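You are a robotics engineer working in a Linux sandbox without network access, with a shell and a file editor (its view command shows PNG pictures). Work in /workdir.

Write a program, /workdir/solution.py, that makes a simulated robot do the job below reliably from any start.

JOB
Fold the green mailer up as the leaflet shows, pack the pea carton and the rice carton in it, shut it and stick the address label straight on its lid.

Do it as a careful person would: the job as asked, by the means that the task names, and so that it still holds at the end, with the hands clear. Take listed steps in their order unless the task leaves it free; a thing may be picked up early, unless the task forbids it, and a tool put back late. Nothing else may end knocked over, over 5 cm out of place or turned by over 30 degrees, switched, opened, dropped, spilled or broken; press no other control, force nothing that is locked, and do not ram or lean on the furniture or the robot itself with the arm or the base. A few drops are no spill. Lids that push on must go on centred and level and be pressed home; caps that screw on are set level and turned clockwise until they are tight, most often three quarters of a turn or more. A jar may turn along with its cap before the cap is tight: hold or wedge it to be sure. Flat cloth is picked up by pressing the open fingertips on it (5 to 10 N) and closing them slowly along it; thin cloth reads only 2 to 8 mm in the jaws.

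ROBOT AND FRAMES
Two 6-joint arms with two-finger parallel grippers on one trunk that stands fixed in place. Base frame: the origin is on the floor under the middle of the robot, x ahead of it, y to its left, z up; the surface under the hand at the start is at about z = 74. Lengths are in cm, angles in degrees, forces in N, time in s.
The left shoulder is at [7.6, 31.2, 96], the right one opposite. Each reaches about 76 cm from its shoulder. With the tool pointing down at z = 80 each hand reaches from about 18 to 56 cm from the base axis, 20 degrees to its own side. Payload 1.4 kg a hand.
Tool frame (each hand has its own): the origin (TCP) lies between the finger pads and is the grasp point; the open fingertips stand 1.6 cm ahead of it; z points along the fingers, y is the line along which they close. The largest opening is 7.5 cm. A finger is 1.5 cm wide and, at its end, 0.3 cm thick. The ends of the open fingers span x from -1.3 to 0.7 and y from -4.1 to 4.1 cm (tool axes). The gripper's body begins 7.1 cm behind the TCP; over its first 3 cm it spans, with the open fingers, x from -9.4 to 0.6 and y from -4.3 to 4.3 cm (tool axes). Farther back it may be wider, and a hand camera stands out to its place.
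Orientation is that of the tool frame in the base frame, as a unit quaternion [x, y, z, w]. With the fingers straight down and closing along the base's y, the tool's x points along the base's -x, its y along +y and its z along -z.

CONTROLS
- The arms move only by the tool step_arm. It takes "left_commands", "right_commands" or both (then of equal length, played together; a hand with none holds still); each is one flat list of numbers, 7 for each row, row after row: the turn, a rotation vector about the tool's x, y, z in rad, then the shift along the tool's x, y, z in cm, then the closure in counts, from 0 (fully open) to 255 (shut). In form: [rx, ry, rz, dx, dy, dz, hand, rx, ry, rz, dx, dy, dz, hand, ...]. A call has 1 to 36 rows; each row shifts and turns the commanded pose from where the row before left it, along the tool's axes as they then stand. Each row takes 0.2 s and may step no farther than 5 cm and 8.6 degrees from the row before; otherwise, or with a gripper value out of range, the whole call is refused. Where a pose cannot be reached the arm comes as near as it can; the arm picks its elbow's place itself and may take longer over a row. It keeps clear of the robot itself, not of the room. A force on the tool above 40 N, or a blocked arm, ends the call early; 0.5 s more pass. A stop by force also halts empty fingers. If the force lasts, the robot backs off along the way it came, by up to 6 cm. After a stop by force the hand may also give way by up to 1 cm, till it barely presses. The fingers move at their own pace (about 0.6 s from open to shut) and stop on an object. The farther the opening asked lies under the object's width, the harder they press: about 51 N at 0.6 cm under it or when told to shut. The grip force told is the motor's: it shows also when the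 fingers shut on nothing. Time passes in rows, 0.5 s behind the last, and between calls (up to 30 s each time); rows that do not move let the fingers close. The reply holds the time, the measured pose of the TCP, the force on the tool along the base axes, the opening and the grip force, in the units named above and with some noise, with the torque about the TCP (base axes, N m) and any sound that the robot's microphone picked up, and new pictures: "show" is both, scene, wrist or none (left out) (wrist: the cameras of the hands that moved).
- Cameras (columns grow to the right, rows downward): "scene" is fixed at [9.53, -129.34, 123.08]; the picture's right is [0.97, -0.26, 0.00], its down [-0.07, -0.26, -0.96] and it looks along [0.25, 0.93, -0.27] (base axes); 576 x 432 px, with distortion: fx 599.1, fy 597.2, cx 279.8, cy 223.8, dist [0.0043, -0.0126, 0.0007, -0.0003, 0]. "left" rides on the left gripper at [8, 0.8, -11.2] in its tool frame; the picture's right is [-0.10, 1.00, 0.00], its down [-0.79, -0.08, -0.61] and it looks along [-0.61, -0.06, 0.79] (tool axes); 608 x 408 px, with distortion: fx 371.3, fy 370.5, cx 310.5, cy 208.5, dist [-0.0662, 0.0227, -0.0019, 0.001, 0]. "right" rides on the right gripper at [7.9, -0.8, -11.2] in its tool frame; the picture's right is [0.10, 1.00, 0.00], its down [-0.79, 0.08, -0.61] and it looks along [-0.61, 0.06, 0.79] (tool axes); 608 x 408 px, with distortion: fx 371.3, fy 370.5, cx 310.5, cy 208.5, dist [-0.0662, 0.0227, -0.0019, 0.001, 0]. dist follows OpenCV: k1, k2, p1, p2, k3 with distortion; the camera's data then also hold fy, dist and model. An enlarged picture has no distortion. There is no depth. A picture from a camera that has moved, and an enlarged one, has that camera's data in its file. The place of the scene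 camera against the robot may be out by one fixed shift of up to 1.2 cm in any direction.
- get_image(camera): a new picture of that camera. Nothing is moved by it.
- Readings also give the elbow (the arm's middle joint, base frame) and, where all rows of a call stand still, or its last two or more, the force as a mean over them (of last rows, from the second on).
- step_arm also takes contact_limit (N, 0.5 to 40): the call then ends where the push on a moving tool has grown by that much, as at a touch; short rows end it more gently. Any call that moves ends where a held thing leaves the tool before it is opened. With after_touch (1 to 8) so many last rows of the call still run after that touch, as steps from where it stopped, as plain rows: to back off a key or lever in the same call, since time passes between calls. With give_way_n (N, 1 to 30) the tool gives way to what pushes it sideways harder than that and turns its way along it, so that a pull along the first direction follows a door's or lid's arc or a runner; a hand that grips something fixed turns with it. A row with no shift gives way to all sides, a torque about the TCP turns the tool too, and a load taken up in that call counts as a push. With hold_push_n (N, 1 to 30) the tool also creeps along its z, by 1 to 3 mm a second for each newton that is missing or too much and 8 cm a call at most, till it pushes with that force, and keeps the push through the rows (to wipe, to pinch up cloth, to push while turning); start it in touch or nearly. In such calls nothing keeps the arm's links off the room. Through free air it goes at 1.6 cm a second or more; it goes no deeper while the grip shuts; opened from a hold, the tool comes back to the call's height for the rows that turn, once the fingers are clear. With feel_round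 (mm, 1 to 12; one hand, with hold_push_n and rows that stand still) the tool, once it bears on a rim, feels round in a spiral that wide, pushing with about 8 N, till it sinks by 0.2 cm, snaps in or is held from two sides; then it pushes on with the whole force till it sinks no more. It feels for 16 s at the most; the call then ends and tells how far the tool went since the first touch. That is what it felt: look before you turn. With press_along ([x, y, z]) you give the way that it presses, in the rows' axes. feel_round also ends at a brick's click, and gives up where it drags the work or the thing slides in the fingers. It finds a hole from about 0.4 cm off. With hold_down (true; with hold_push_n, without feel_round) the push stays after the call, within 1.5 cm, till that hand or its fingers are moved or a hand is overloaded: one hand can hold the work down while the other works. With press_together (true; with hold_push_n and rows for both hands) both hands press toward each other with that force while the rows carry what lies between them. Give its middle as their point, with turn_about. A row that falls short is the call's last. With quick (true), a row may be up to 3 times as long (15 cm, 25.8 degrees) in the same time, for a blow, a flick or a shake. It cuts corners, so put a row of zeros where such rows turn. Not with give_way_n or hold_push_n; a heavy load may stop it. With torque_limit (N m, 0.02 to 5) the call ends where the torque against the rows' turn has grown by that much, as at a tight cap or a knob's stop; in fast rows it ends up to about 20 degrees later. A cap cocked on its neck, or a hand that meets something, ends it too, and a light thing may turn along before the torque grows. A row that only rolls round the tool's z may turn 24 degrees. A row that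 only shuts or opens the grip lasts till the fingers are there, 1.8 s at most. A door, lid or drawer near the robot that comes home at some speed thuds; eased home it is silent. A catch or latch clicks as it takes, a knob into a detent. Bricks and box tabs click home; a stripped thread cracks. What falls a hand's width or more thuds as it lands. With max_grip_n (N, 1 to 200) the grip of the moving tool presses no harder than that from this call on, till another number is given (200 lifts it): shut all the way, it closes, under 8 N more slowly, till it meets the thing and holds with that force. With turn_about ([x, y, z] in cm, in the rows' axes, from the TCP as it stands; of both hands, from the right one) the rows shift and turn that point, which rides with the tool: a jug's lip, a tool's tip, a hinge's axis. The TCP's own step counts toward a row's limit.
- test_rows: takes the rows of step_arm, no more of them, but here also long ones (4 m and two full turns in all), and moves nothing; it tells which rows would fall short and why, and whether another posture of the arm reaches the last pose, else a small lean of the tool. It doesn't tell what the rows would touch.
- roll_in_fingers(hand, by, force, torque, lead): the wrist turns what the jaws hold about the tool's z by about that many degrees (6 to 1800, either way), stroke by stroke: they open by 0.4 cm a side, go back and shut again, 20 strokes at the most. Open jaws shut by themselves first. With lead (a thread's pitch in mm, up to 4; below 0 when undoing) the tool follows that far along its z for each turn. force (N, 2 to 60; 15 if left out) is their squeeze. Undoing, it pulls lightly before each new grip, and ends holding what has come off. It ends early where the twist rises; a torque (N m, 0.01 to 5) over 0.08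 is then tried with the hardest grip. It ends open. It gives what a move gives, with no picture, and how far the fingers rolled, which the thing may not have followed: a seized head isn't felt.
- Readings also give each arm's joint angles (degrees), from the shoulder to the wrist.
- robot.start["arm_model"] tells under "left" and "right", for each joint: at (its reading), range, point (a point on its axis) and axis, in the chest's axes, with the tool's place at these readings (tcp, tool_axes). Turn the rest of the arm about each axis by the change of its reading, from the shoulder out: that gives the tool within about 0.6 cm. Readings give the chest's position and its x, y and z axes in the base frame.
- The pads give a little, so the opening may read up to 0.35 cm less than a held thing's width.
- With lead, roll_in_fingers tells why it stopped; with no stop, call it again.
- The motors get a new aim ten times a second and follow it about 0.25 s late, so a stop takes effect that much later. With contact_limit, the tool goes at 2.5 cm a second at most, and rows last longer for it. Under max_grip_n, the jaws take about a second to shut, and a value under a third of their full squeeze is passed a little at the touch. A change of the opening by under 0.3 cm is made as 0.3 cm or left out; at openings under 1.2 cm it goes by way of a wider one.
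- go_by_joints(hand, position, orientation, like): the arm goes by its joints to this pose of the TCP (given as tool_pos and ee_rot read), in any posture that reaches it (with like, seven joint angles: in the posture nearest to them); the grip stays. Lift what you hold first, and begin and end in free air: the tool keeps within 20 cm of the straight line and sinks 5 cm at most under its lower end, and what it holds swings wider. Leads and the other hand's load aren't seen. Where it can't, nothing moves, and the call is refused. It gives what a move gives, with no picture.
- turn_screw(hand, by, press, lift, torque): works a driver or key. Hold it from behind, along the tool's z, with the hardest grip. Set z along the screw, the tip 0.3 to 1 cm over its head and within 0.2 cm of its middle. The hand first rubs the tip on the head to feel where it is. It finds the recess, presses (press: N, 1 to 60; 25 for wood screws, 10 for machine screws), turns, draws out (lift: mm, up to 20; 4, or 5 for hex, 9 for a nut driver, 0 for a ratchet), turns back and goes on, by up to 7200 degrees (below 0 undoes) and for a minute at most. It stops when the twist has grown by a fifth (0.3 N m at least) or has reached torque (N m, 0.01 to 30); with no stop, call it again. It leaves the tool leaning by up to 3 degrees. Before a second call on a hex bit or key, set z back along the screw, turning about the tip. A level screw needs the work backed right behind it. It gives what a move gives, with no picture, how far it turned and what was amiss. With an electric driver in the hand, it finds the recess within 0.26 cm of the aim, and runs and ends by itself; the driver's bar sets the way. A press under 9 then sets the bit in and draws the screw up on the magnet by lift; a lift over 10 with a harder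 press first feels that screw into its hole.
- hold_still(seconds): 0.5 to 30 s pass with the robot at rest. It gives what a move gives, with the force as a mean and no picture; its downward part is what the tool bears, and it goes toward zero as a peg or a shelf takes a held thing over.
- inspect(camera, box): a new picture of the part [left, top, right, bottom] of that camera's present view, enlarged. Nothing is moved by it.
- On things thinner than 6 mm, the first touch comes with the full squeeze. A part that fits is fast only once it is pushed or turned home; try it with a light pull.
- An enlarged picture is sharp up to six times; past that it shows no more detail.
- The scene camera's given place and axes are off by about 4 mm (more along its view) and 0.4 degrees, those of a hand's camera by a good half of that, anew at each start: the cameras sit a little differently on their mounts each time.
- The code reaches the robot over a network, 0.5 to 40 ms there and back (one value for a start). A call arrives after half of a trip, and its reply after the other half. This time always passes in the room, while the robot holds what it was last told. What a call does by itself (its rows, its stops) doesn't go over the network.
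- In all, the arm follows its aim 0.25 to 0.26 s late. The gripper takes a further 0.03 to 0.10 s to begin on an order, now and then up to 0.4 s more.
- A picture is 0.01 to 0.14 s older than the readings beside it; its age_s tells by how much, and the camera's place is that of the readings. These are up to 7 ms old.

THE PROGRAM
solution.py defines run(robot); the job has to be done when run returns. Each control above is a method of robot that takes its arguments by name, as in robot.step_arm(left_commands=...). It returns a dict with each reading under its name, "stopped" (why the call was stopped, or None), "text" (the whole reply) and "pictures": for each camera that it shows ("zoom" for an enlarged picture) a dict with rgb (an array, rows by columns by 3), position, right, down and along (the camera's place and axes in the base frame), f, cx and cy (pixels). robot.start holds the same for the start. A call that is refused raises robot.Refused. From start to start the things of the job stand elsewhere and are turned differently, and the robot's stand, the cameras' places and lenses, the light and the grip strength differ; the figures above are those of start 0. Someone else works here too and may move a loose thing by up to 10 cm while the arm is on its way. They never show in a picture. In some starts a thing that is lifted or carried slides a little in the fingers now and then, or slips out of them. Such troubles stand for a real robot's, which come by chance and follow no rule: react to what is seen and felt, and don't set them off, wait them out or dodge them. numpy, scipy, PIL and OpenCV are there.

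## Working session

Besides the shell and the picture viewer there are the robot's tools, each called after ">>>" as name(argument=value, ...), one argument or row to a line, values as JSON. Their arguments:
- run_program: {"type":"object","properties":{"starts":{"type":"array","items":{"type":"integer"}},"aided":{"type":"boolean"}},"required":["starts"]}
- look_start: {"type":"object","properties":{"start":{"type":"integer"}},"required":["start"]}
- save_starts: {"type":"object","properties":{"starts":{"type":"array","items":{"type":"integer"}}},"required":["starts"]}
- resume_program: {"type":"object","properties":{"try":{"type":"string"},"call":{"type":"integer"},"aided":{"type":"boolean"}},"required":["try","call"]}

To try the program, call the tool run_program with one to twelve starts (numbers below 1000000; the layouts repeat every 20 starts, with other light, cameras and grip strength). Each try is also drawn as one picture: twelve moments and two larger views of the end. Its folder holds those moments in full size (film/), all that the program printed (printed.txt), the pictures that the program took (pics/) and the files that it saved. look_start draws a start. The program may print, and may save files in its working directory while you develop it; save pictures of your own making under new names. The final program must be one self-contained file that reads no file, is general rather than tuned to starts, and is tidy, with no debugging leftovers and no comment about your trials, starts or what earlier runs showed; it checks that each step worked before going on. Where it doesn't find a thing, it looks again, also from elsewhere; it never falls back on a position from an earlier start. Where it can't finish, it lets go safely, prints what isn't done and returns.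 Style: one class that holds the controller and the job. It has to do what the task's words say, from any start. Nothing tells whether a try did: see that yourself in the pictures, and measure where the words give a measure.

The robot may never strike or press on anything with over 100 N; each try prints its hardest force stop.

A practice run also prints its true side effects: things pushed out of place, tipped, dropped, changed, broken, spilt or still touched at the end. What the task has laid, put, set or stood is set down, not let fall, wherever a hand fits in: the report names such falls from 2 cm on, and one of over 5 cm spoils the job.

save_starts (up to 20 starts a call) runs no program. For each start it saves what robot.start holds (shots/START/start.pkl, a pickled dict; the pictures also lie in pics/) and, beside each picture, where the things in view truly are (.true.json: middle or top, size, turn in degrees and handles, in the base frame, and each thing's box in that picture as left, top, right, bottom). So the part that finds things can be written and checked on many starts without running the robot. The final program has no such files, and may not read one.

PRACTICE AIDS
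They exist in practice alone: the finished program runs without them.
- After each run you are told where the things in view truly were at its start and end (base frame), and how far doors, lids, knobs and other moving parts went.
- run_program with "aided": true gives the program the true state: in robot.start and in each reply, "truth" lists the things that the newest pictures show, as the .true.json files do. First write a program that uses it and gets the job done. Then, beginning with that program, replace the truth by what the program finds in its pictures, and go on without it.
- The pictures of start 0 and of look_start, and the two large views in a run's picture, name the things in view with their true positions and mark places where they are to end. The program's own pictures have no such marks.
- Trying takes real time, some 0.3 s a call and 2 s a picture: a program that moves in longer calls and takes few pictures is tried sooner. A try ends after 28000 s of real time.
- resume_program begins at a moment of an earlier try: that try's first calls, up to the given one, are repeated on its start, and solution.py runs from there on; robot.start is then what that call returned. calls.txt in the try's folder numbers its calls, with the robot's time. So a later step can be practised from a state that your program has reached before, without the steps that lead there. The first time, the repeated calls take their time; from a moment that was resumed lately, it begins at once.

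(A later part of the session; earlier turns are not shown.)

```bash
cd /workdir; wc -l src/*.py; cat src/a_head.py
```

```text
  185 src/a_head.py
  264 src/b_ctrl.py
  358 src/c_vis.py
  463 src/d_fold.py
  390 src/e_pack.py
    2 src/z_run.py
 1662 total
"""Fold the green mailer up, pack the two cartons in it, shut it and stick the label on its lid.

Lengths are in cm, angles in degrees and forces in N. Most moves are given in the mailer's frame:
the origin lies on the table under the middle of its base, u points to the lid and v to the left.
They are written for the right hand and are mirrored for the left one.
"""
import re

import cv2
import numpy as np
from scipy.spatial.transform import Rotation

HANDS = ('left', 'right')
TABLE = 74.0
MIRROR = np.diag([1.0, -1.0, 1.0])

# The six joints: stiffness in N m/rad, the friction and the sag that a command has to lead by,
# and the most that they may turn in a row: in free air, and where the tip has to keep to its path.
JOINTS = [0, 1, 3, 4, 5, 6]
STIFFNESS = np.array([70, 75, 80, 11, 11, 10.0])
FRICTION = np.radians([0.21, 0.6, 0.5, 0.32, 0.38, 0.32])
SAG = np.radians([0, 0.05, -0.22, 0, 0, 0])
PACE = np.radians([[8, 8, 9, 13, 13, 15], [5, 4, 5, 10, 10, 12]])

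# The calibration: for each arm six joint zeros, its camera's mount and the tool's shift in the home
# posture; then the scene camera's pose. These are their spreads before anything is seen.
HOME = np.radians([0, 28, 82, 70, 90, 0])
SLOT = {'left': 0, 'right': 15, 'scene': 30}
SPREAD = np.array(2 * [0.6, 0.7, 0.8, 3, 1.8, 3, 0.2, 0.2, 0.2, 0.25, 0.25, 0.25, 0.15, 0.15, 0.15]
                  + [0.8, 0.8, 0.8, 0.4, 0.4, 0.4])

CARD_COLOUR = np.array([79.0, 117.0, 89.0])
CARTON = (9.5, 5.4, 2.8)
BOARD = (32.0, 17.0)
FEEDER_TOP = 8.4
LID_TOP = 5.6


def vec(*values):
    return np.array(values, float)


def sind(angle):
    return np.sin(np.radians(angle))


def cosd(angle):
    return np.cos(np.radians(angle))


def turn(axis, angle):
    """Matrix of a turn about a unit axis."""
    x, y, z = axis
    cross = np.array([[0, -z, y], [z, 0, -x], [-y, x, 0]], float)
    return np.eye(3) + sind(angle) * cross + (1 - cosd(angle)) * cross @ cross


def rx(angle):
    return turn((1, 0, 0), angle)


def ry(angle):
    return turn((0, 1, 0), angle)


def rz(angle):
    return turn((0, 0, 1), angle)


def spin(degrees):
    """Matrix of a rotation vector in degrees."""
    size = np.linalg.norm(degrees)
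    return turn(degrees / size, size) if size > 1e-9 else np.eye(3)


def rotvec(matrix):
    """Rotation vector of a matrix, in radians."""
    sine = vec(matrix[2, 1] - matrix[1, 2], matrix[0, 2] - matrix[2, 0], matrix[1, 0] - matrix[0, 1]) / 2
    size = np.linalg.norm(sine)
    if size < 1e-4:
        return Rotation.from_matrix(matrix).as_rotvec()
    return sine * np.arctan2(size, (np.trace(matrix) - 1) / 2) / size


def lean(forward=0.0, inward=0.0, yaw=0.0):
    """A hand that points down, turned by yaw (0: it closes along v), then tilted in and forward."""
    return ry(-forward) @ rx(inward) @ rz(yaw) @ np.diag([-1.0, 1.0, -1.0])


def via(point, axes, width=0.0, finger=0, rows=1, force=(0, 0, 0), tip=1.6):
    """A waypoint for the middle of the fingertips, or for the pad of the finger at tool y = +-1."""
    return dict(point=vec(*point), axes=axes, width=width, rows=rows, force=vec(*force),
                offset=vec(0, finger * width / 2, tip))


def face(outline):
    """The corners of a flat outline, points along its rim and the rim's direction at each."""
    corners = np.array([(u, v, 0) for u, v in outline], float)
    if np.cross(corners, np.roll(corners, -1, 0)).sum() < 0:
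        corners = corners[::-1]
    points, along = [], []
    for a, b in zip(corners, np.roll(corners, -1, 0)):
        length = np.linalg.norm(b - a)
        count = max(1, round(length / 0.7))
        points += [a + (b - a) * (i + 0.5) / count for i in range(count)]
        along += [(b - a) / length] * count
    return corners, np.array(points), np.array(along)


def rectangle(u0, u1, v0, v1):
    return [(u0, v0), (u1, v0), (u1, v1), (u0, v1)]


def blank():
    """The mailer's panels, lying flat: name -> (parent, point on the crease, its axis, face)."""
    def both_halves(half):
        return face(half + [(u, -v) for u, v in half[::-1]])

    panels = {
        'base': (None, vec(6.15, 0, 0), (0, 1, 0), face(rectangle(-6.15, 6.15, -10.3, 10.3))),
        'front': ('base', vec(-6.15, 0, 0), (0, 1, 0),
                  both_halves([(-10.45, 0.4), (-10.8, 0.9), (-11.48, 1.15), (-11.48, 10), (-6.15, 10)])),
        'back': ('base', vec(6.15, 0, 0), (0, -1, 0), face(rectangle(6.15, 11.5, -10, 10))),
        'lid': ('back', vec(11.5, 0, 0), (0, -1, 0), face(rectangle(11.5, 23.5, -9.3, 9.3))),
        'flap': ('lid', vec(23.5, 0, 0), (0, -1, 0),
                 both_halves([(28.15, 6.65), (27.42, 8.2), (26.1, 8.75), (23.5, 8.78)]))}
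    ear = [(6.45, 10), (11.26, 10), (11.05, 13.3), (9.7, 15.78), (6.5, 15.79)]
    wing = [(11.82, 9.3), (22.8, 9.3), (21.26, 13.6), (16.76, 13.6), (14.15, 12.27), (12.36, 10.73)]
    for side, sign in (('left ', 1), ('right ', -1)):
        for name, parent, crease, outline in (
                ('back ear', 'back', 10, ear),
                ('front ear', 'front', 10, [(-u, v) for u, v in ear]),
                ('wall', 'base', 10.3, rectangle(-6.2, 6.2, 10.3, 15.7)),
                ('top', side + 'wall', 15.7, rectangle(-5.87, 5.87, 15.7, 16.3)),
                ('inner', side + 'top', 16.3, [(-5.86, 16.3), (5.86, 16.3), (5.58, 21.5), (-5.58, 21.5)]),
                ('wing', 'lid', 9.3, wing)):
            panels[side + name] = (parent, vec(0, sign * crease, 0), (sign, 0, 0),
                                   face([(u, sign * v) for u, v in outline]))
    return panels


PANELS = blank()
CARTON_FACES = [(axes, offset, face(rectangle(-a / 2, a / 2, -b / 2, b / 2))) for axes, offset, a, b in (
    (np.eye(3), vec(0, 0, CARTON[2] / 2), CARTON[0], CARTON[1]),
    (rx(90), vec(0, CARTON[1] / 2, 0), CARTON[0], CARTON[2]),
    (rx(90), vec(0, -CARTON[1] / 2, 0), CARTON[0], CARTON[2]),
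    (ry(90), vec(CARTON[0] / 2, 0, 0), CARTON[2], CARTON[1]),
    (ry(90), vec(-CARTON[0] / 2, 0, 0), CARTON[2], CARTON[1]))]
CONTENTS_FACE = face(rectangle(-5.2, 5.4, -7.8, 7.8))
# The label's origin is the middle of the line where its loose end bends.
LABEL_FACE = face(rectangle(0, 6.15, -5, 5))
LABEL_END = face(rectangle(-3.05, 0, -5, 5))

# A twist about this axis of the label peels it off the feeder.
TWIST_AXIS = vec(0.63, 0.454, -0.63)

# Where a hand waits: with its camera over the mailer, or out of the other hand's way.
PARK = via((-3, -19, 19), lean(8, 5, 80), 7.5)
ASIDE = via((-4, -25, 17), lean(10, 16, 75), 7.5)


class MailerJob:
    """The controller of both arms, the vision and the steps of the job."""

    def __init__(self, robot):
        self.robot = robot
        self.reading = robot.start
        self.chain = {hand: self.read_chain(hand) for hand in HANDS}
        self.calibration = np.zeros(len(SPREAD))
        self.covariance = np.diag(SPREAD ** 2)
        self.gain = {camera: np.ones(3) for camera in SLOT}
        self.scene = robot.start['pictures']['scene']
        self.mailer = dict(x=42.0, y=0.0, z=0.15, yaw=0.0)
        self.loose = {}
        self.found = {}
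        self.edge = None
        self.carrying = None
        self.heard = ''
        self.work, self.other = 'right', 'left'
        self.set_frame(self.mailer)
        self.aim, self.sent, self.joints, self.lead, self.friction, self.last = {}, {}, {}, {}, {}, {}
        self.unsure = set()
        for hand in HANDS:
            self.restart(hand)
```

```bash
cd /workdir; grep -n "def " src/d_fold.py; sed -n '/def square_front/,$p' src/d_fold.py
```

```text
3:    def survey(self):
22:    def work_place(self):
26:        def half_width(yaw):
35:    def drag(self, x, y, push=13.0):
51:        def at(hand, point, up=0.0, rows=1, force=(0, 0, 0)):
55:        def tips():
84:    def place_blank(self, attempt):
88:        def placed(slack):
98:    def keep_placed(self):
108:    def lift_front_edge(self, arc):
110:        def push(angle, force, lift):
114:            def raised(angle, rows):
135:    def raise_front(self, attempt):
146:        def arc(angle, radius=17.6, v=-5.7):
149:        def scoop(angle, depth, width=6.0, rows=2):
154:        def wall(base, angle, push, width=0.0, rows=2, back=0.0):
185:    def feel_height(self, hand, point, axes):
190:    def flatten(self, hand, sign, v, angle, top, axes, height, beside=lambda angle: {}):
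206:    def fold_front(self, attempt):
208:        def axes(angle):
211:        def push(angle, force, radius=4.3):
234:    def fold_back(self, attempt):
243:        def wing(angle, width=0.0, ahead=0.0, down=0.0, out=0.0, over=0.0, rows=2):
279:    def hold_base(self, force, work):
285:    def fold_ears(self, hand, attempt):
292:        def axes(sign, angle):
299:        def ear(sign, angle, z=None, force=1.2, radius=None):
320:    def raise_side(self):
322:        def along(angle):
325:        def normal(angle):
328:        def at(outer, inner, radius):
331:        def pinch(outer, inner, width=0.0, radius=2.9, rows=2, finger=0, force=0.0):
337:            def axes(angle):
340:            def lifted(angle, rows):
371:    def square_front(self):
379:    def square_back(self):
389:    def roll_side(self):
394:        def inner(v, z, inward, width, force=0.0):
397:        def outer(angle, inward, width, radius, force, down=0.0, rows=2):
412:    def slide_box(self):
423:    def lock_side(self):
425:        def tilted(angle, width=0.0, rows=3, push=0.0):
436:    def fold_side(self, hand, attempt):
441:        def locked():
    def square_front(self):
        """Nudge the front wall in until it stands upright."""
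        pushing = lean(25, 15, 90)
        self.move([via(point, pushing) for point in ((-6, -16, 13), (-9, -7, 9), (-8.7, -5, 3.2))]
                  + [via((-6.8, -5, 3.2), pushing, rows=3), via((-6.5, -5, 3.2), pushing, rows=4, force=(4.5, 0, -0.5)),
                     via((-6.5, -5, 3.2), pushing, rows=3, force=(4.5, 0, -0.5)),
                     via((-8.7, -5, 3.2), pushing, rows=3), via((-9, -8, 9), pushing)])

    def square_back(self):
        """Stand the back wall upright by the lid's wing, and bend that wing out of the side's way."""
        pinching = lean(-2, 62, 90)
        bending, wing = rz(24) @ pinching, 6.3 + 12.3 * cosd(min(self.mailer['back'], 90))
        self.move([via((-2, -19, 14), lean(10, 45, 90), 6), via((wing, -16, 14), pinching, 6.5),
                   via((wing, -10.4, 12.3), pinching, 6.5), via((6, -10.4, 12.3), pinching, 0.9, rows=5),
                   via((6.2, -10.6, 12.3), bending, 0.5, rows=4), via((6.2, -10.6, 12.3), bending, 0.5, rows=4),
                   via((6.4, -10.6, 12.3), bending, 5, rows=3), via((7.5, -17, 15), rz(10) @ pinching, 5),
                   via((0, -22, 15), lean(8, 25, 40), 5)])

    def roll_side(self):
        """One finger stands the outer wall up, the other rolls the inner wall over and down against it.

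        The inner fingertip moves ever farther from the crease, so that its friction draws the wall's top flat.
        """
        def inner(v, z, inward, width, force=0.0):
            return via((-1, v, z), rx(inward) @ lean(30), width, 1, 2, (0, force, 0))

        def outer(angle, inward, width, radius, force, down=0.0, rows=2):
            normal = vec(0, sind(angle), cosd(angle))
            point = vec(-1, -10.3, 0) + radius * vec(0, -cosd(angle), sind(angle)) - 0.3 * normal
            return via(point, rx(inward) @ lean(30), width, -1, rows, force * normal - (0, 0, down))

        self.heard = ''
        self.move([inner(-19.5, 12, 25, 2), inner(-19.3, 7.2, 35, 2), inner(-14.5, 7.2, 48, 4, 1),
                   inner(-11.5, 7.2, 52, 6, 2), outer(42, 52, 6, 3.7, 3), outer(62, 52, 5.3, 3.6, 4),
                   outer(76, 52, 4.6, 3.6, 4), outer(88, 52, 4.1, 3.6, 4, 2)]
                  + [outer(88, *step, 3, down, 3) for *step, down in ((37, 3.7, 3.3, 6), (23, 3.3, 2.9, 7), (12, 2.7, 2.3, 7))])
        if self.tip()[2] < 3.6 and self.width() < 3.3:
            self.move([outer(90, 4, 1.9, 1.8, 2, 6, 3)]
                      + [via((-1, -10, 1.4), lean(30), rows=rows, force=(0, 0, -5)) for rows in (4, 3)])
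        return 0.5 < self.width() < 1.6

    def slide_box(self):
        """Set the box square by its pinched wall. The right side is rolled with room left beside the feeder."""
        label, y = self.found['label'], self.work_place()[1]
        if self.work == 'left':
            y = max(y, label['y'] + 11.25 * max(sind(label['yaw']), 0) + 6 + 28.5)
        waiting = via((-2.5, -17, 15), lean(14, 28, 80))
        self.move(other=self.rise(self.other, 10) + [waiting])
        self.mailer.update(x=max(np.clip(self.mailer['x'], 40, 42), self.edge + 9), y=y, yaw=0.0)
        self.set_frame(self.mailer)
        self.move([via((-1, -10, 3.7), lean(30), rows=8)], [waiting])

    def lock_side(self):
        """Tilt the shut jaws on the rolled wall: that shears its inner layer down until the tabs click home."""
        def tilted(angle, width=0.0, rows=3, push=0.0):
            return via(vec(-1, -10.45, 5.6) + rx(-angle) @ vec(0, 0.45, -1.9), rx(-angle) @ lean(30), width, rows=rows,
                       force=push * vec(0, -0.6, -1))

        for angle in (26, 30, 32):
            if 'click' in self.heard:
                break
            self.move([tilted(0, rows=4), tilted(12, push=3), tilted(angle, rows=6, push=7), tilted(angle, push=7)])
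            self.move([tilted(angle - 3, 2.5, 1, 5), tilted(angle - 10, 2.5), tilted(0, 2.5)])
        return 'click' in self.heard

    def fold_side(self, hand, attempt):
        self.use(hand)
        wall, top, inner = (hand + name for name in (' wall', ' top', ' inner'))
        self.loose = {wall: (0, 90), top: (0, 90), inner: (0, 100)}

        def locked():
            return self.mailer.get(wall, 0) > 78 and self.mailer[top] + self.mailer[inner] > 150

        if locked():
            return True
        if self.mailer.get(wall, 0) < 25 and self.mailer.get(self.other + ' wall', 0) < 25:
            self.keep_placed()
        self.hold_base(16, [via((-4, -19, 15), lean(14, 20, 75))])
        if self.mailer.get(self.other + ' inner', 0) < 80:
            self.square_front()
        self.square_back()
        latched = False
        if self.mailer.get(wall, 0) > 25 or self.raise_side():
            if self.roll_side():
                self.slide_box()
                latched = self.lock_side()
            self.move([via((-1, -10.6, z), lean(30), 7, rows=4) for z in (4, 10)])
            self.mailer.update({wall: 90, top: 83, inner: 96} if latched else {wall: 45, top: 50, inner: 30})
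        self.move(self.rise(self.work), self.rise(self.other))
        if latched:
            self.mailer.update({'front': 90, 'back': 90, hand + ' front ear': 90, hand + ' back ear': 90})
        self.look()
        return locked() or self.mailer[wall] > 78 and (latched or attempt > 1)
```

```bash
cd /workdir; sed -n '/def hold_base/,/def square_front/p' src/d_fold.py; cat tools/e_roll.py
```

```text
    def hold_base(self, force, work):
        """The other hand holds the base down while the working hand starts on its way."""
        holding = lean(14, 28, 80)
        self.move(work, [via((-2.5, -17, 15), holding), via((-0.5, -8, 14), holding)])
        self.press(self.other, (-0.5, -4.2, 0.3), holding, force)

    def fold_ears(self, hand, attempt):
        """Sweep both ears of one side far in, so that they spring back to square."""
        self.use(hand)
        ears, top = [hand + ' front ear', hand + ' back ear'], 150 + 4 * attempt
        self.loose = {**dict.fromkeys(ears, (-40, 110)), 'back': (60, 100), 'front': (60, 100)}
        self.keep_placed()

        def axes(sign, angle):
            if sign > 0:
                return lean(*[np.interp(angle, (35, 70, 100, 140), values)
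                              for values in ((17, 26, 36, 40), (48, 48, 36, 32), (0, -20, -52, -72))])
            return lean(*[np.interp(angle, (0, 70, 120, 150), values)
                          for values in ((12, 24, 12, -4), (18, 30, 32, 30), (-76, -70, -76, -78))])

        def ear(sign, angle, z=None, force=1.2, radius=None):
            # On the back ear the finger sinks as it goes, so that its friction keeps the back wall upright.
            z = z or np.interp(angle, (20, 150), (3.1 if sign > 0 else 1.6, 1.6))
            radius = radius or np.interp(angle, (0, 120), (3.2, 4.5))
            point = (sign * (6.4 - radius * sind(angle) + 0.9 * cosd(angle)),
                     -10 - radius * cosd(angle) - 0.9 * sind(angle), z)
            return via(point, axes(sign, angle), rows=2, force=force * vec(-sign * cosd(angle), sind(angle), 0))

        self.hold_base(13, [via((-3, -19, 14), lean(14, 35, 40)), via((6, -24, 12), axes(1, 0))])
        self.move([via((12.3, -19, 8), axes(1, 0)), via((12.3, -12.7, 3.1), axes(1, 0))]
                  + [ear(1, angle) for angle in np.linspace(0, top, 8)])
        self.wait(8)
        self.move([ear(1, 120, 1.6, 0), ear(1, 95, 1.6, 0), ear(1, 70, 3, 0), ear(1, 60, 8, 0, 8)]
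                  + [via(point, axes(-1, 0)) for point in ((-9, -19, 9), (-12.3, -13, 7), (-12.3, -12.7, 1.6))]
                  + [ear(-1, angle) for angle in np.linspace(0, top, 8)])
        self.wait(8)
        self.move([ear(-1, 120, force=0), ear(-1, 100, 2.5, 0), ear(-1, 80, 5, 0, 4), ear(-1, 70, 10, 0, 7)])
        self.move(self.rise(self.work), self.rise(self.other))
        self.look(**dict.fromkeys(ears, 85))
        return all(self.mailer[name] > 45 for name in ears)

    def raise_side(self):
        """Lift a side's edge by friction, pinch its inner wall and pull the outer wall up with it."""
        def along(angle):
            return vec(0, -cosd(angle), sind(angle))

        def normal(angle):
            return vec(0, sind(angle), cosd(angle))

        def at(outer, inner, radius):
            return vec(-1, -10.3, 0.15) + 5.5 * along(outer) + radius * along(outer + inner)

        def pinch(outer, inner, width=0.0, radius=2.9, rows=2, finger=0, force=0.0):
            return via(at(outer, inner, radius), rx(90 - outer - inner) @ lean(31), width, finger, rows,
                       force * normal(outer))

        creased = False
        for inward, forward, force in ((8, 15, 7), (4, 10, 7), (11, 14, 8), (1, 6, 8), (7, 19, 9), (-2, 10, 9)):
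            def axes(angle):
                return rx(inward - 0.14 * angle) @ lean(np.interp(angle, (0, 70), (forward, 31)))

            def lifted(angle, rows):
                return via(at(min(angle / 4, 5), angle, 5.7) - (0, 0, 0.15), axes(angle), 5, -1, rows,
                           3 * normal(angle) - force * along(angle))

            self.move([via(point, axes(0), 5, -1, rows, push) for point, rows, push in (
                ((-1, -23, 7), 1, (0, 0, 0)), ((-1, -22.9, 1.5), 1, (0, 0, 0)), ((-1, -22.6, 0), 3, (0, 0, -5)),
                ((-1, -21.5, 0), 4, (0, force + 1, -5.5)), ((-1, -21.5, 0), 3, (0, force, -1)))])
            if creased or self.tip()[1] < -20:
                self.move([lifted(angle, 3) for angle in (8, 18, 30)])
            if not creased:
                # A first, short lift leaves the edge off the table, where the next one meets it with the whole pad.
                creased = bool(self.tip()[1] < -19 and self.tip()[2] > 2)
                self.move([lifted(30, 5)] * creased + [via(self.tip() + (0, -creased, 1), axes(20), 5, -1, 2),
                                                       via((-1, -23.5, 5), axes(0), 5, -1)])
                if not creased:
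                    self.glance()
                continue
            self.move([lifted(angle, 2) for angle in (45, 60, 75, 82)]
                      + [via(at(0, 70, 5.9), axes(70), 5, -1, 2, -2 * along(70)),
                         via(at(0, 45, 7.2), rx(5) @ lean(28), 5, -1, 2), via(at(0, 20, 6.5), rx(25) @ lean(25), 5, -1),
                         via(at(0, 20, 3.4), rx(30) @ lean(28), 5, -1, 3)])
            self.move([pinch(0, 58, rows=5, finger=-1), pinch(0, 60, rows=3)])
            if self.width() > 0.1:
                self.move([pinch(*step, force=2) for step in ((12, 58), (25, 52), (45, 42), (65, 30), (86, 15))])
                self.wait(2)
                self.move([pinch(70, 15), pinch(58, 20, 4, rows=4), pinch(58, 20, 4, 8)])
                return True
            self.move([pinch(0, 60, 5, 8)])
            self.glance()
        return False

    def square_front(self):
def tab(j, h):
    t = j.truth(); w, a, b = (t[h + k] for k in (' wall', ' top', ' inner'))
    j.log(f"   TAB {w:.1f} {a:.1f} {b:.1f} v={10.3 + 5.4 * cosd(w) + 0.6 * cosd(w + a) + 5.5 * cosd(w + a + b):.2f} z={5.4 * sind(w) + 0.6 * sind(w + a) + 5.5 * sind(w + a + b) - 0.15:.2f}")
def begin(robot, h):
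    j = Dev(robot); d = STATE; j.calibration = vec(*d['calibration']); j.gain = {k: vec(*v) for k, v in d['gain'].items()}; j.mailer = d['mailer']; j.found = d['found']; j.edge = d['edge']; j.use(h); j.set_frame(j.mailer)
    for k in HANDS: j.restart(k)
    j.unsure = {h}; j.resync(); j.TRACE = True; j.snap = lambda *a: 0; j.aim[j.other]['width'] = 0
    j.sent[j.other] = j.command(j.other, dict(j.aim[j.other], force=vec(0, 0, -16)))
    mv = j.move
    def move(work=(), other=(), **k):
        k.setdefault('tag', 'm'); mv(work, other, **k)
        if work and j.width() < 3.5: tab(j, h)
    j.move = move
    return j
def tilted(angle, z, width=0.0, rows=3, push=0.0):
    return via(vec(-1, -10.45, 5.6) + rx(-angle) @ vec(0, 0.45, z - 5.6), rx(-angle) @ lean(30), width, rows=rows, force=push * vec(0, -0.6, -1))
def end(j):
    j.move([via((-1, -10.6, z), lean(30), 7, rows=4) for z in (4, 10)]); j.wait(3); Dev.snap(j, "end"); j.log(j.angles())
```

```bash
cd /workdir; cat src/b_ctrl.py
```

```text
    # ------------------------------------------------------------------ kinematics

    def read_chain(self, hand):
        model, chest = self.robot.start['arm_model'][hand], vec(*self.robot.start['chest position'])
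        axes = np.array(model['axis'], float)[JOINTS]
        return dict(at=np.radians(model['at'])[JOINTS], range=np.radians(model['range'])[JOINTS],
                    points=np.array(model['point'])[JOINTS] + chest, tcp=chest + model['tcp'],
                    axes=axes / np.linalg.norm(axes, axis=1)[:, None],
                    tool=Rotation.from_matrix(np.array(model['tool_axes']).T).as_matrix())

    def forward(self, hand, joints):
        """The tool's place and axes, and a point and the axis of each joint."""
        chain = self.chain[hand]
        turned, shift, points, axes = np.eye(3), np.zeros(3), [], []
        for point, axis, angle in zip(chain['points'], chain['axes'], np.degrees(joints - chain['at'])):
            points.append(turned @ point + shift)
            axes.append(turned @ axis)
            step = turn(axis, angle)
            shift = shift + turned @ (point - step @ point)
            turned = turned @ step
        return turned @ chain['tcp'] + shift, turned @ chain['tool'], np.array(points), np.array(axes)

    def inverse(self, hand, place, tool, joints, lead=0.0):
        """Joints that come nearest to a pose, and how far short they fall in cm and in degrees."""
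        limits = self.chain[hand]['range'] + (self.zeros(hand) - lead)[:, None]
        low = limits[:, 0] + np.radians([3, 3, 26, 2.5, 3, 3])
        high = limits[:, 1] - np.radians([3, 3, 3, 2.5, 3, 3])
        joints, place = np.clip(joints, low, high), place - self.shift(hand)
        for _ in range(30):
            at, axes, points, joint_axes = self.forward(hand, joints)
            error = np.r_[place - at, 6 * rotvec(tool @ axes.T)]
            jacobian = np.vstack([np.cross(joint_axes, at - points).T, 6 * joint_axes.T])
            damping = (0.2 + 12 * min(np.linalg.norm(error), 1)) * np.eye(6)
            for _ in range(2):
                step = np.linalg.solve(jacobian.T @ jacobian + damping, jacobian.T @ error)
                blocked = ((joints <= low) & (step < 0)) | ((joints >= high) & (step > 0))
                if not blocked.any():
                    break
                jacobian[:, blocked] = 0
            size = np.abs(step).max()
            joints = np.clip(joints + step * 0.3 / max(size, 0.3), low, high)
            if size < 2e-3:
                break
        return joints, np.linalg.norm(error[:3]), np.degrees(np.linalg.norm(error[3:]) / 6)

    def shortfall(self, hand, waypoint):
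        """How badly the arm misses a waypoint, and the joints that it would take."""
        goal = self.in_base(hand, waypoint)
        way = goal['place'] - self.chain[hand]['points'][0]
        joints = np.r_[np.arctan2(way[1], way[0]) * self.chain[hand]['axes'][0][2], HOME[1:]]
        for _ in range(4):
            joints, cm, degrees = self.inverse(hand, goal['place'], goal['axes'], joints)
        return cm + degrees / 3, joints

    def zeros(self, hand):
        return np.radians(self.calibration[SLOT[hand]:SLOT[hand] + 6])

    def shift(self, hand):
        """What has to be added to the tool's place that the true joints give."""
        drift = self.forward(hand, HOME + self.zeros(hand))[0] - self.forward(hand, HOME)[0]
        return self.calibration[SLOT[hand] + 12:SLOT[hand] + 15] - drift

    def slopes(self, hand, joints):
        """How the tool shifts, in cm, and turns for a degree at each joint."""
        tcp, _, points, axes = self.forward(hand, joints + self.zeros(hand))
        return np.vstack([np.radians(np.cross(axes, tcp - points)).T, axes.T])

    def read_joints(self, hand):
        return np.radians(self.reading[hand + '_joint angles'])[JOINTS]

    def read_pose(self, hand):
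        return vec(*self.reading[hand + '_tool_pos']), Rotation.from_quat(self.reading[hand + '_ee_rot']).as_matrix()

    def pose(self, hand):
        """Where the tool truly is: its reading, corrected by the calibration."""
        place, axes = self.read_pose(hand)
        read = self.forward(hand, self.read_joints(hand))
        true = self.forward(hand, self.read_joints(hand) + self.zeros(hand))
        return place + true[0] - read[0] + self.shift(hand), true[1] @ read[1].T @ axes

    # ------------------------------------------------------------------ motion

    def set_frame(self, thing, z=0.0):
        self.origin, self.axes = vec(thing['x'], thing['y'], TABLE + z), rz(thing['yaw'])

    def use(self, hand):
        self.work, self.other = hand, HANDS[hand == 'left']

    def in_base(self, hand, waypoint):
        if 'place' in waypoint:
            return waypoint
        side = MIRROR if hand == 'left' else np.eye(3)
        axes, offset = self.axes @ side @ waypoint['axes'] @ side, side @ waypoint['offset']
        return dict(waypoint, axes=axes, offset=offset, force=self.axes @ side @ waypoint['force'],
                    place=self.origin + self.axes @ side @ waypoint['point'] - axes @ offset)

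    def local(self, hand, point):
        """A point of the base frame in the terms of this hand's waypoints."""
        return (MIRROR if hand == 'left' else np.eye(3)) @ self.axes.T @ (point - self.origin)

    def tip(self, hand=None):
        """Where the point of the hand is that its last waypoint was given for."""
        hand = hand or self.work
        place, axes = self.pose(hand)
        return self.local(hand, place + axes @ self.aim[hand]['offset'])

    def width(self, hand=None):
        return self.reading[(hand or self.work) + '_width']

    def restart(self, hand, sent=None):
        """Plan on from where the hand stands."""
        place, axes = self.pose(hand)
        before = self.aim.get(hand, dict(width=self.width(hand), offset=vec(0, 0, 1.6)))
        self.aim[hand] = dict(before, place=place, axes=axes, force=np.zeros(3), rows=1)
        self.sent[hand] = sent or self.read_pose(hand)
        self.joints[hand] = self.last[hand] = self.read_joints(hand) + self.zeros(hand)
        self.lead[hand], self.friction[hand] = np.zeros(6), np.zeros(6)
        self.unsure.add(hand)

    def command(self, hand, goal):
        """The pose to ask for so that the soft arm comes to the goal and pushes with its force."""
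        joints = self.inverse(hand, goal['place'], goal['axes'], self.joints[hand], self.lead[hand])[0]
        place, axes, points, joint_axes = self.forward(hand, joints)
        levers = np.cross(joint_axes, place + axes @ goal['offset'] - points)
        spring = levers @ goal['force'] / 100 / STIFFNESS
        spring /= max(1, np.linalg.norm(spring @ levers) / 8.5, np.linalg.norm(spring @ joint_axes) / 0.26)
        self.friction[hand] = np.clip(self.friction[hand] + (joints + spring - self.last[hand]) / 0.007, -1, 1)
        self.joints[hand], self.last[hand] = joints, joints + spring
        self.lead[hand] = spring + self.friction[hand] * FRICTION + SAG
        return self.forward(hand, joints + self.lead[hand] - self.zeros(hand))[:2]

    def plan(self, ways):
        """Rows for each hand, and the waypoint that each row leads to."""
        rows, leads_to = {hand: [] for hand in ways}, []
        for index in range(max(len(way) for way in ways.values())):
            count, legs = 1, {}
            for hand, way in ways.items():
                start, end = self.aim[hand], way[min(index, len(way) - 1)]
                twist = np.degrees(rotvec(start['axes'].T @ end['axes']))
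                legs[hand], self.aim[hand] = (start, end, twist), end
                shift = end['place'] - start['place']
                lands = (end['place'] + end['axes'] @ end['offset'])[2] < TABLE + 1.3
                count = int(np.ceil(max(count, end['rows'] if index < len(way) else 1, np.linalg.norm(twist) / 7,
                                        np.linalg.norm(shift) / 3, -shift[2] * lands / 0.7,
                                        np.linalg.norm(end['force'] - start['force']) / 5)))
            for part in np.arange(1, count + 1) / count:
                steps, before = {}, dict(self.last)
                for hand, (start, end, twist) in legs.items():
                    goal = {key: start[key] + part * (end[key] - start[key])
                            for key in ('place', 'width', 'offset', 'force')}
                    place, axes = self.command(hand, dict(goal, axes=start['axes'] @ spin(part * twist)))
                    steps[hand] = (place - self.sent[hand][0], rotvec(self.sent[hand][1].T @ axes),
                                   round(255 * (1 - np.clip(goal['width'], 0, 7.5) / 7.5)))
                split = 1 + int(max(max(np.linalg.norm(shift) / 4.8, np.linalg.norm(twist) / 0.145,
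                                        np.max(abs(self.last[hand] - before[hand]) / PACE[int(legs[hand][1]['rows'] > 1)]))
                                    for hand, (shift, twist, _) in steps.items()))
                leads_to += [index] * split
                for hand, (shift, twist, closure) in steps.items():
                    for _ in range(split):
                        place, axes = self.sent[hand]
                        rows[hand].append([*twist / split, *axes.T @ shift / split, closure])
                        self.sent[hand] = place + shift / split, axes @ spin(np.degrees(twist / split))
        return rows, leads_to

    def move(self, work=(), other=(), grip=None, resumed=0, **named):
        """Take the hands through their waypoints together.

        After a jolt a hand that holds the work presses again, a little less, and the move goes on more
        slowly. Raises RuntimeError where that doesn't help.
        """
        named = {**named, **{hand: way for hand, way in ((self.work, work), (self.other, other)) if way}}
        ways = {hand: [self.in_base(hand, point) for point in way] for hand, way in named.items()}
        rows, leads_to = self.plan(ways)
        for first in range(0, len(leads_to), 36):
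            order = {hand + '_commands': np.ravel(rows[hand][first:first + 36]).tolist() for hand in ways}
            self.reading = self.robot.step_arm(show='none', **order, **({'max_grip_n': grip} if grip else {}))
            self.heard += self.reading['text']
            stopped = self.reading['stopped']
            short = re.search(r'out of reach.*?row (\d+)', self.reading['text'])
            if not stopped and not short:
                continue
            holding = {hand: self.aim[hand] for hand in HANDS if hand not in ways}
            row = short if not stopped else re.search(r'row (\d+)', stopped)
            row = min(first + (int(row.group(1)) - 1 if row else 0), len(leads_to) - 1)
            for hand in ways:
                self.restart(hand)
                self.aim[hand]['width'] = 7.5 * (1 - rows[hand][row][6] / 255)
            for hand in holding if stopped else ():
                self.restart(hand)
            if resumed > 2 or stopped and ('blocked' in stopped or 'left the tool' in stopped and self.carrying):
                raise RuntimeError(stopped or 'a pose is out of reach')
            for hand, aim in holding.items():
                if stopped and aim['force'].any():
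                    self.move(resumed=resumed + 1, **{hand: [dict(aim, rows=5, force=0.85 * aim['force'])]})
            index = leads_to[row] + (not stopped)
            if index <= leads_to[-1]:
                rest = {hand: way[min(index, len(way) - 1):] for hand, way in ways.items()}
                self.move(grip=grip, resumed=resumed + 1,
                          **{hand: [dict(way[0], rows=way[0]['rows'] + 2)] + way[1:] for hand, way in rest.items()})
            return

    def is_free(self, hand, way):
        """Whether the robot finds that the arm can pass the waypoints without meeting itself."""
        rows, (place, axes) = [], self.sent[hand]
        for goal in (self.in_base(hand, point) for point in way):
            rows += [*rotvec(axes.T @ goal['axes']), *axes.T @ (goal['place'] - place), 0]
            place, axes = goal['place'], goal['axes']
        return 'would meet' not in self.robot.test_rows(**{hand + '_commands': [float(x) for x in rows]})['text']

    def both(self, way):
        self.move(left=way, right=way)

    def wait(self, seconds):
        self.reading = self.robot.hold_still(seconds=seconds)

    def resync(self):
        """In free air, give each hand whose commanded pose is in doubt an absolute one."""
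        for hand in sorted(self.unsure):
            place, axes = self.read_pose(hand)
            place = place + vec(0, 0, 0.5)
            try:
                self.reading = self.robot.go_by_joints(
                    hand=hand, position=place.tolist(), like=list(self.reading[hand + '_joint angles']),
                    orientation=Rotation.from_matrix(axes).as_quat().tolist())
            except self.robot.Refused:
                continue
            self.restart(hand, (place, axes))
            self.unsure.discard(hand)

    def rise(self, hand, height=14.0, back=0.0, width=None):
        """Waypoints that take the push off a hand, draw it back along its fingers and lift it."""
        place, axes = self.pose(hand)
        here = dict(self.aim[hand], place=place, axes=axes, force=np.zeros(3), rows=3)
        here['width'] = here['width'] if width is None else width
        place = place - back * axes[:, 2] + vec(0, 0, 1.5)
        high = vec(place[0], place[1], max(place[2], TABLE + height))
        return [here, dict(here, place=place, rows=2), dict(here, place=high, rows=1)]

    def park(self):
        """Take both hands up beside the mailer, from where their cameras see it."""
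        x, y, yaw = (self.mailer[key] for key in ('x', 'y', 'yaw'))
        self.set_frame(dict(x=np.clip(x, 36, 44), y=np.clip(y, -12, 12), yaw=np.clip(yaw, -8, 8)))
        self.both([PARK])
        self.resync()
        self.set_frame(self.mailer)

    def retreat(self):
        """Let go of whatever is pinched and get clear of the work."""
        for _ in range(2):
            try:
                self.move(grip=200, **{hand: self.rise(hand, 19, 4, min(7.5, self.width(hand) + 1.5))
                                       for hand in HANDS})
                self.carrying = None
                return self.park()
            except (RuntimeError, self.robot.Refused):
                for hand in HANDS:
                    self.restart(hand)

    def press(self, hand, point, axes, force, above=9.0):
        """Come down on a point with shut fingers and keep pushing on it."""
        point = vec(*point)
        self.move(**{hand: [via(point + (0, 0, above), axes), via(point + (0, 0, 2), axes)]})
        self.move(**{hand: [via(point, axes, rows=3), via(point, axes, rows=5, force=(0, 0, -force))]})
```

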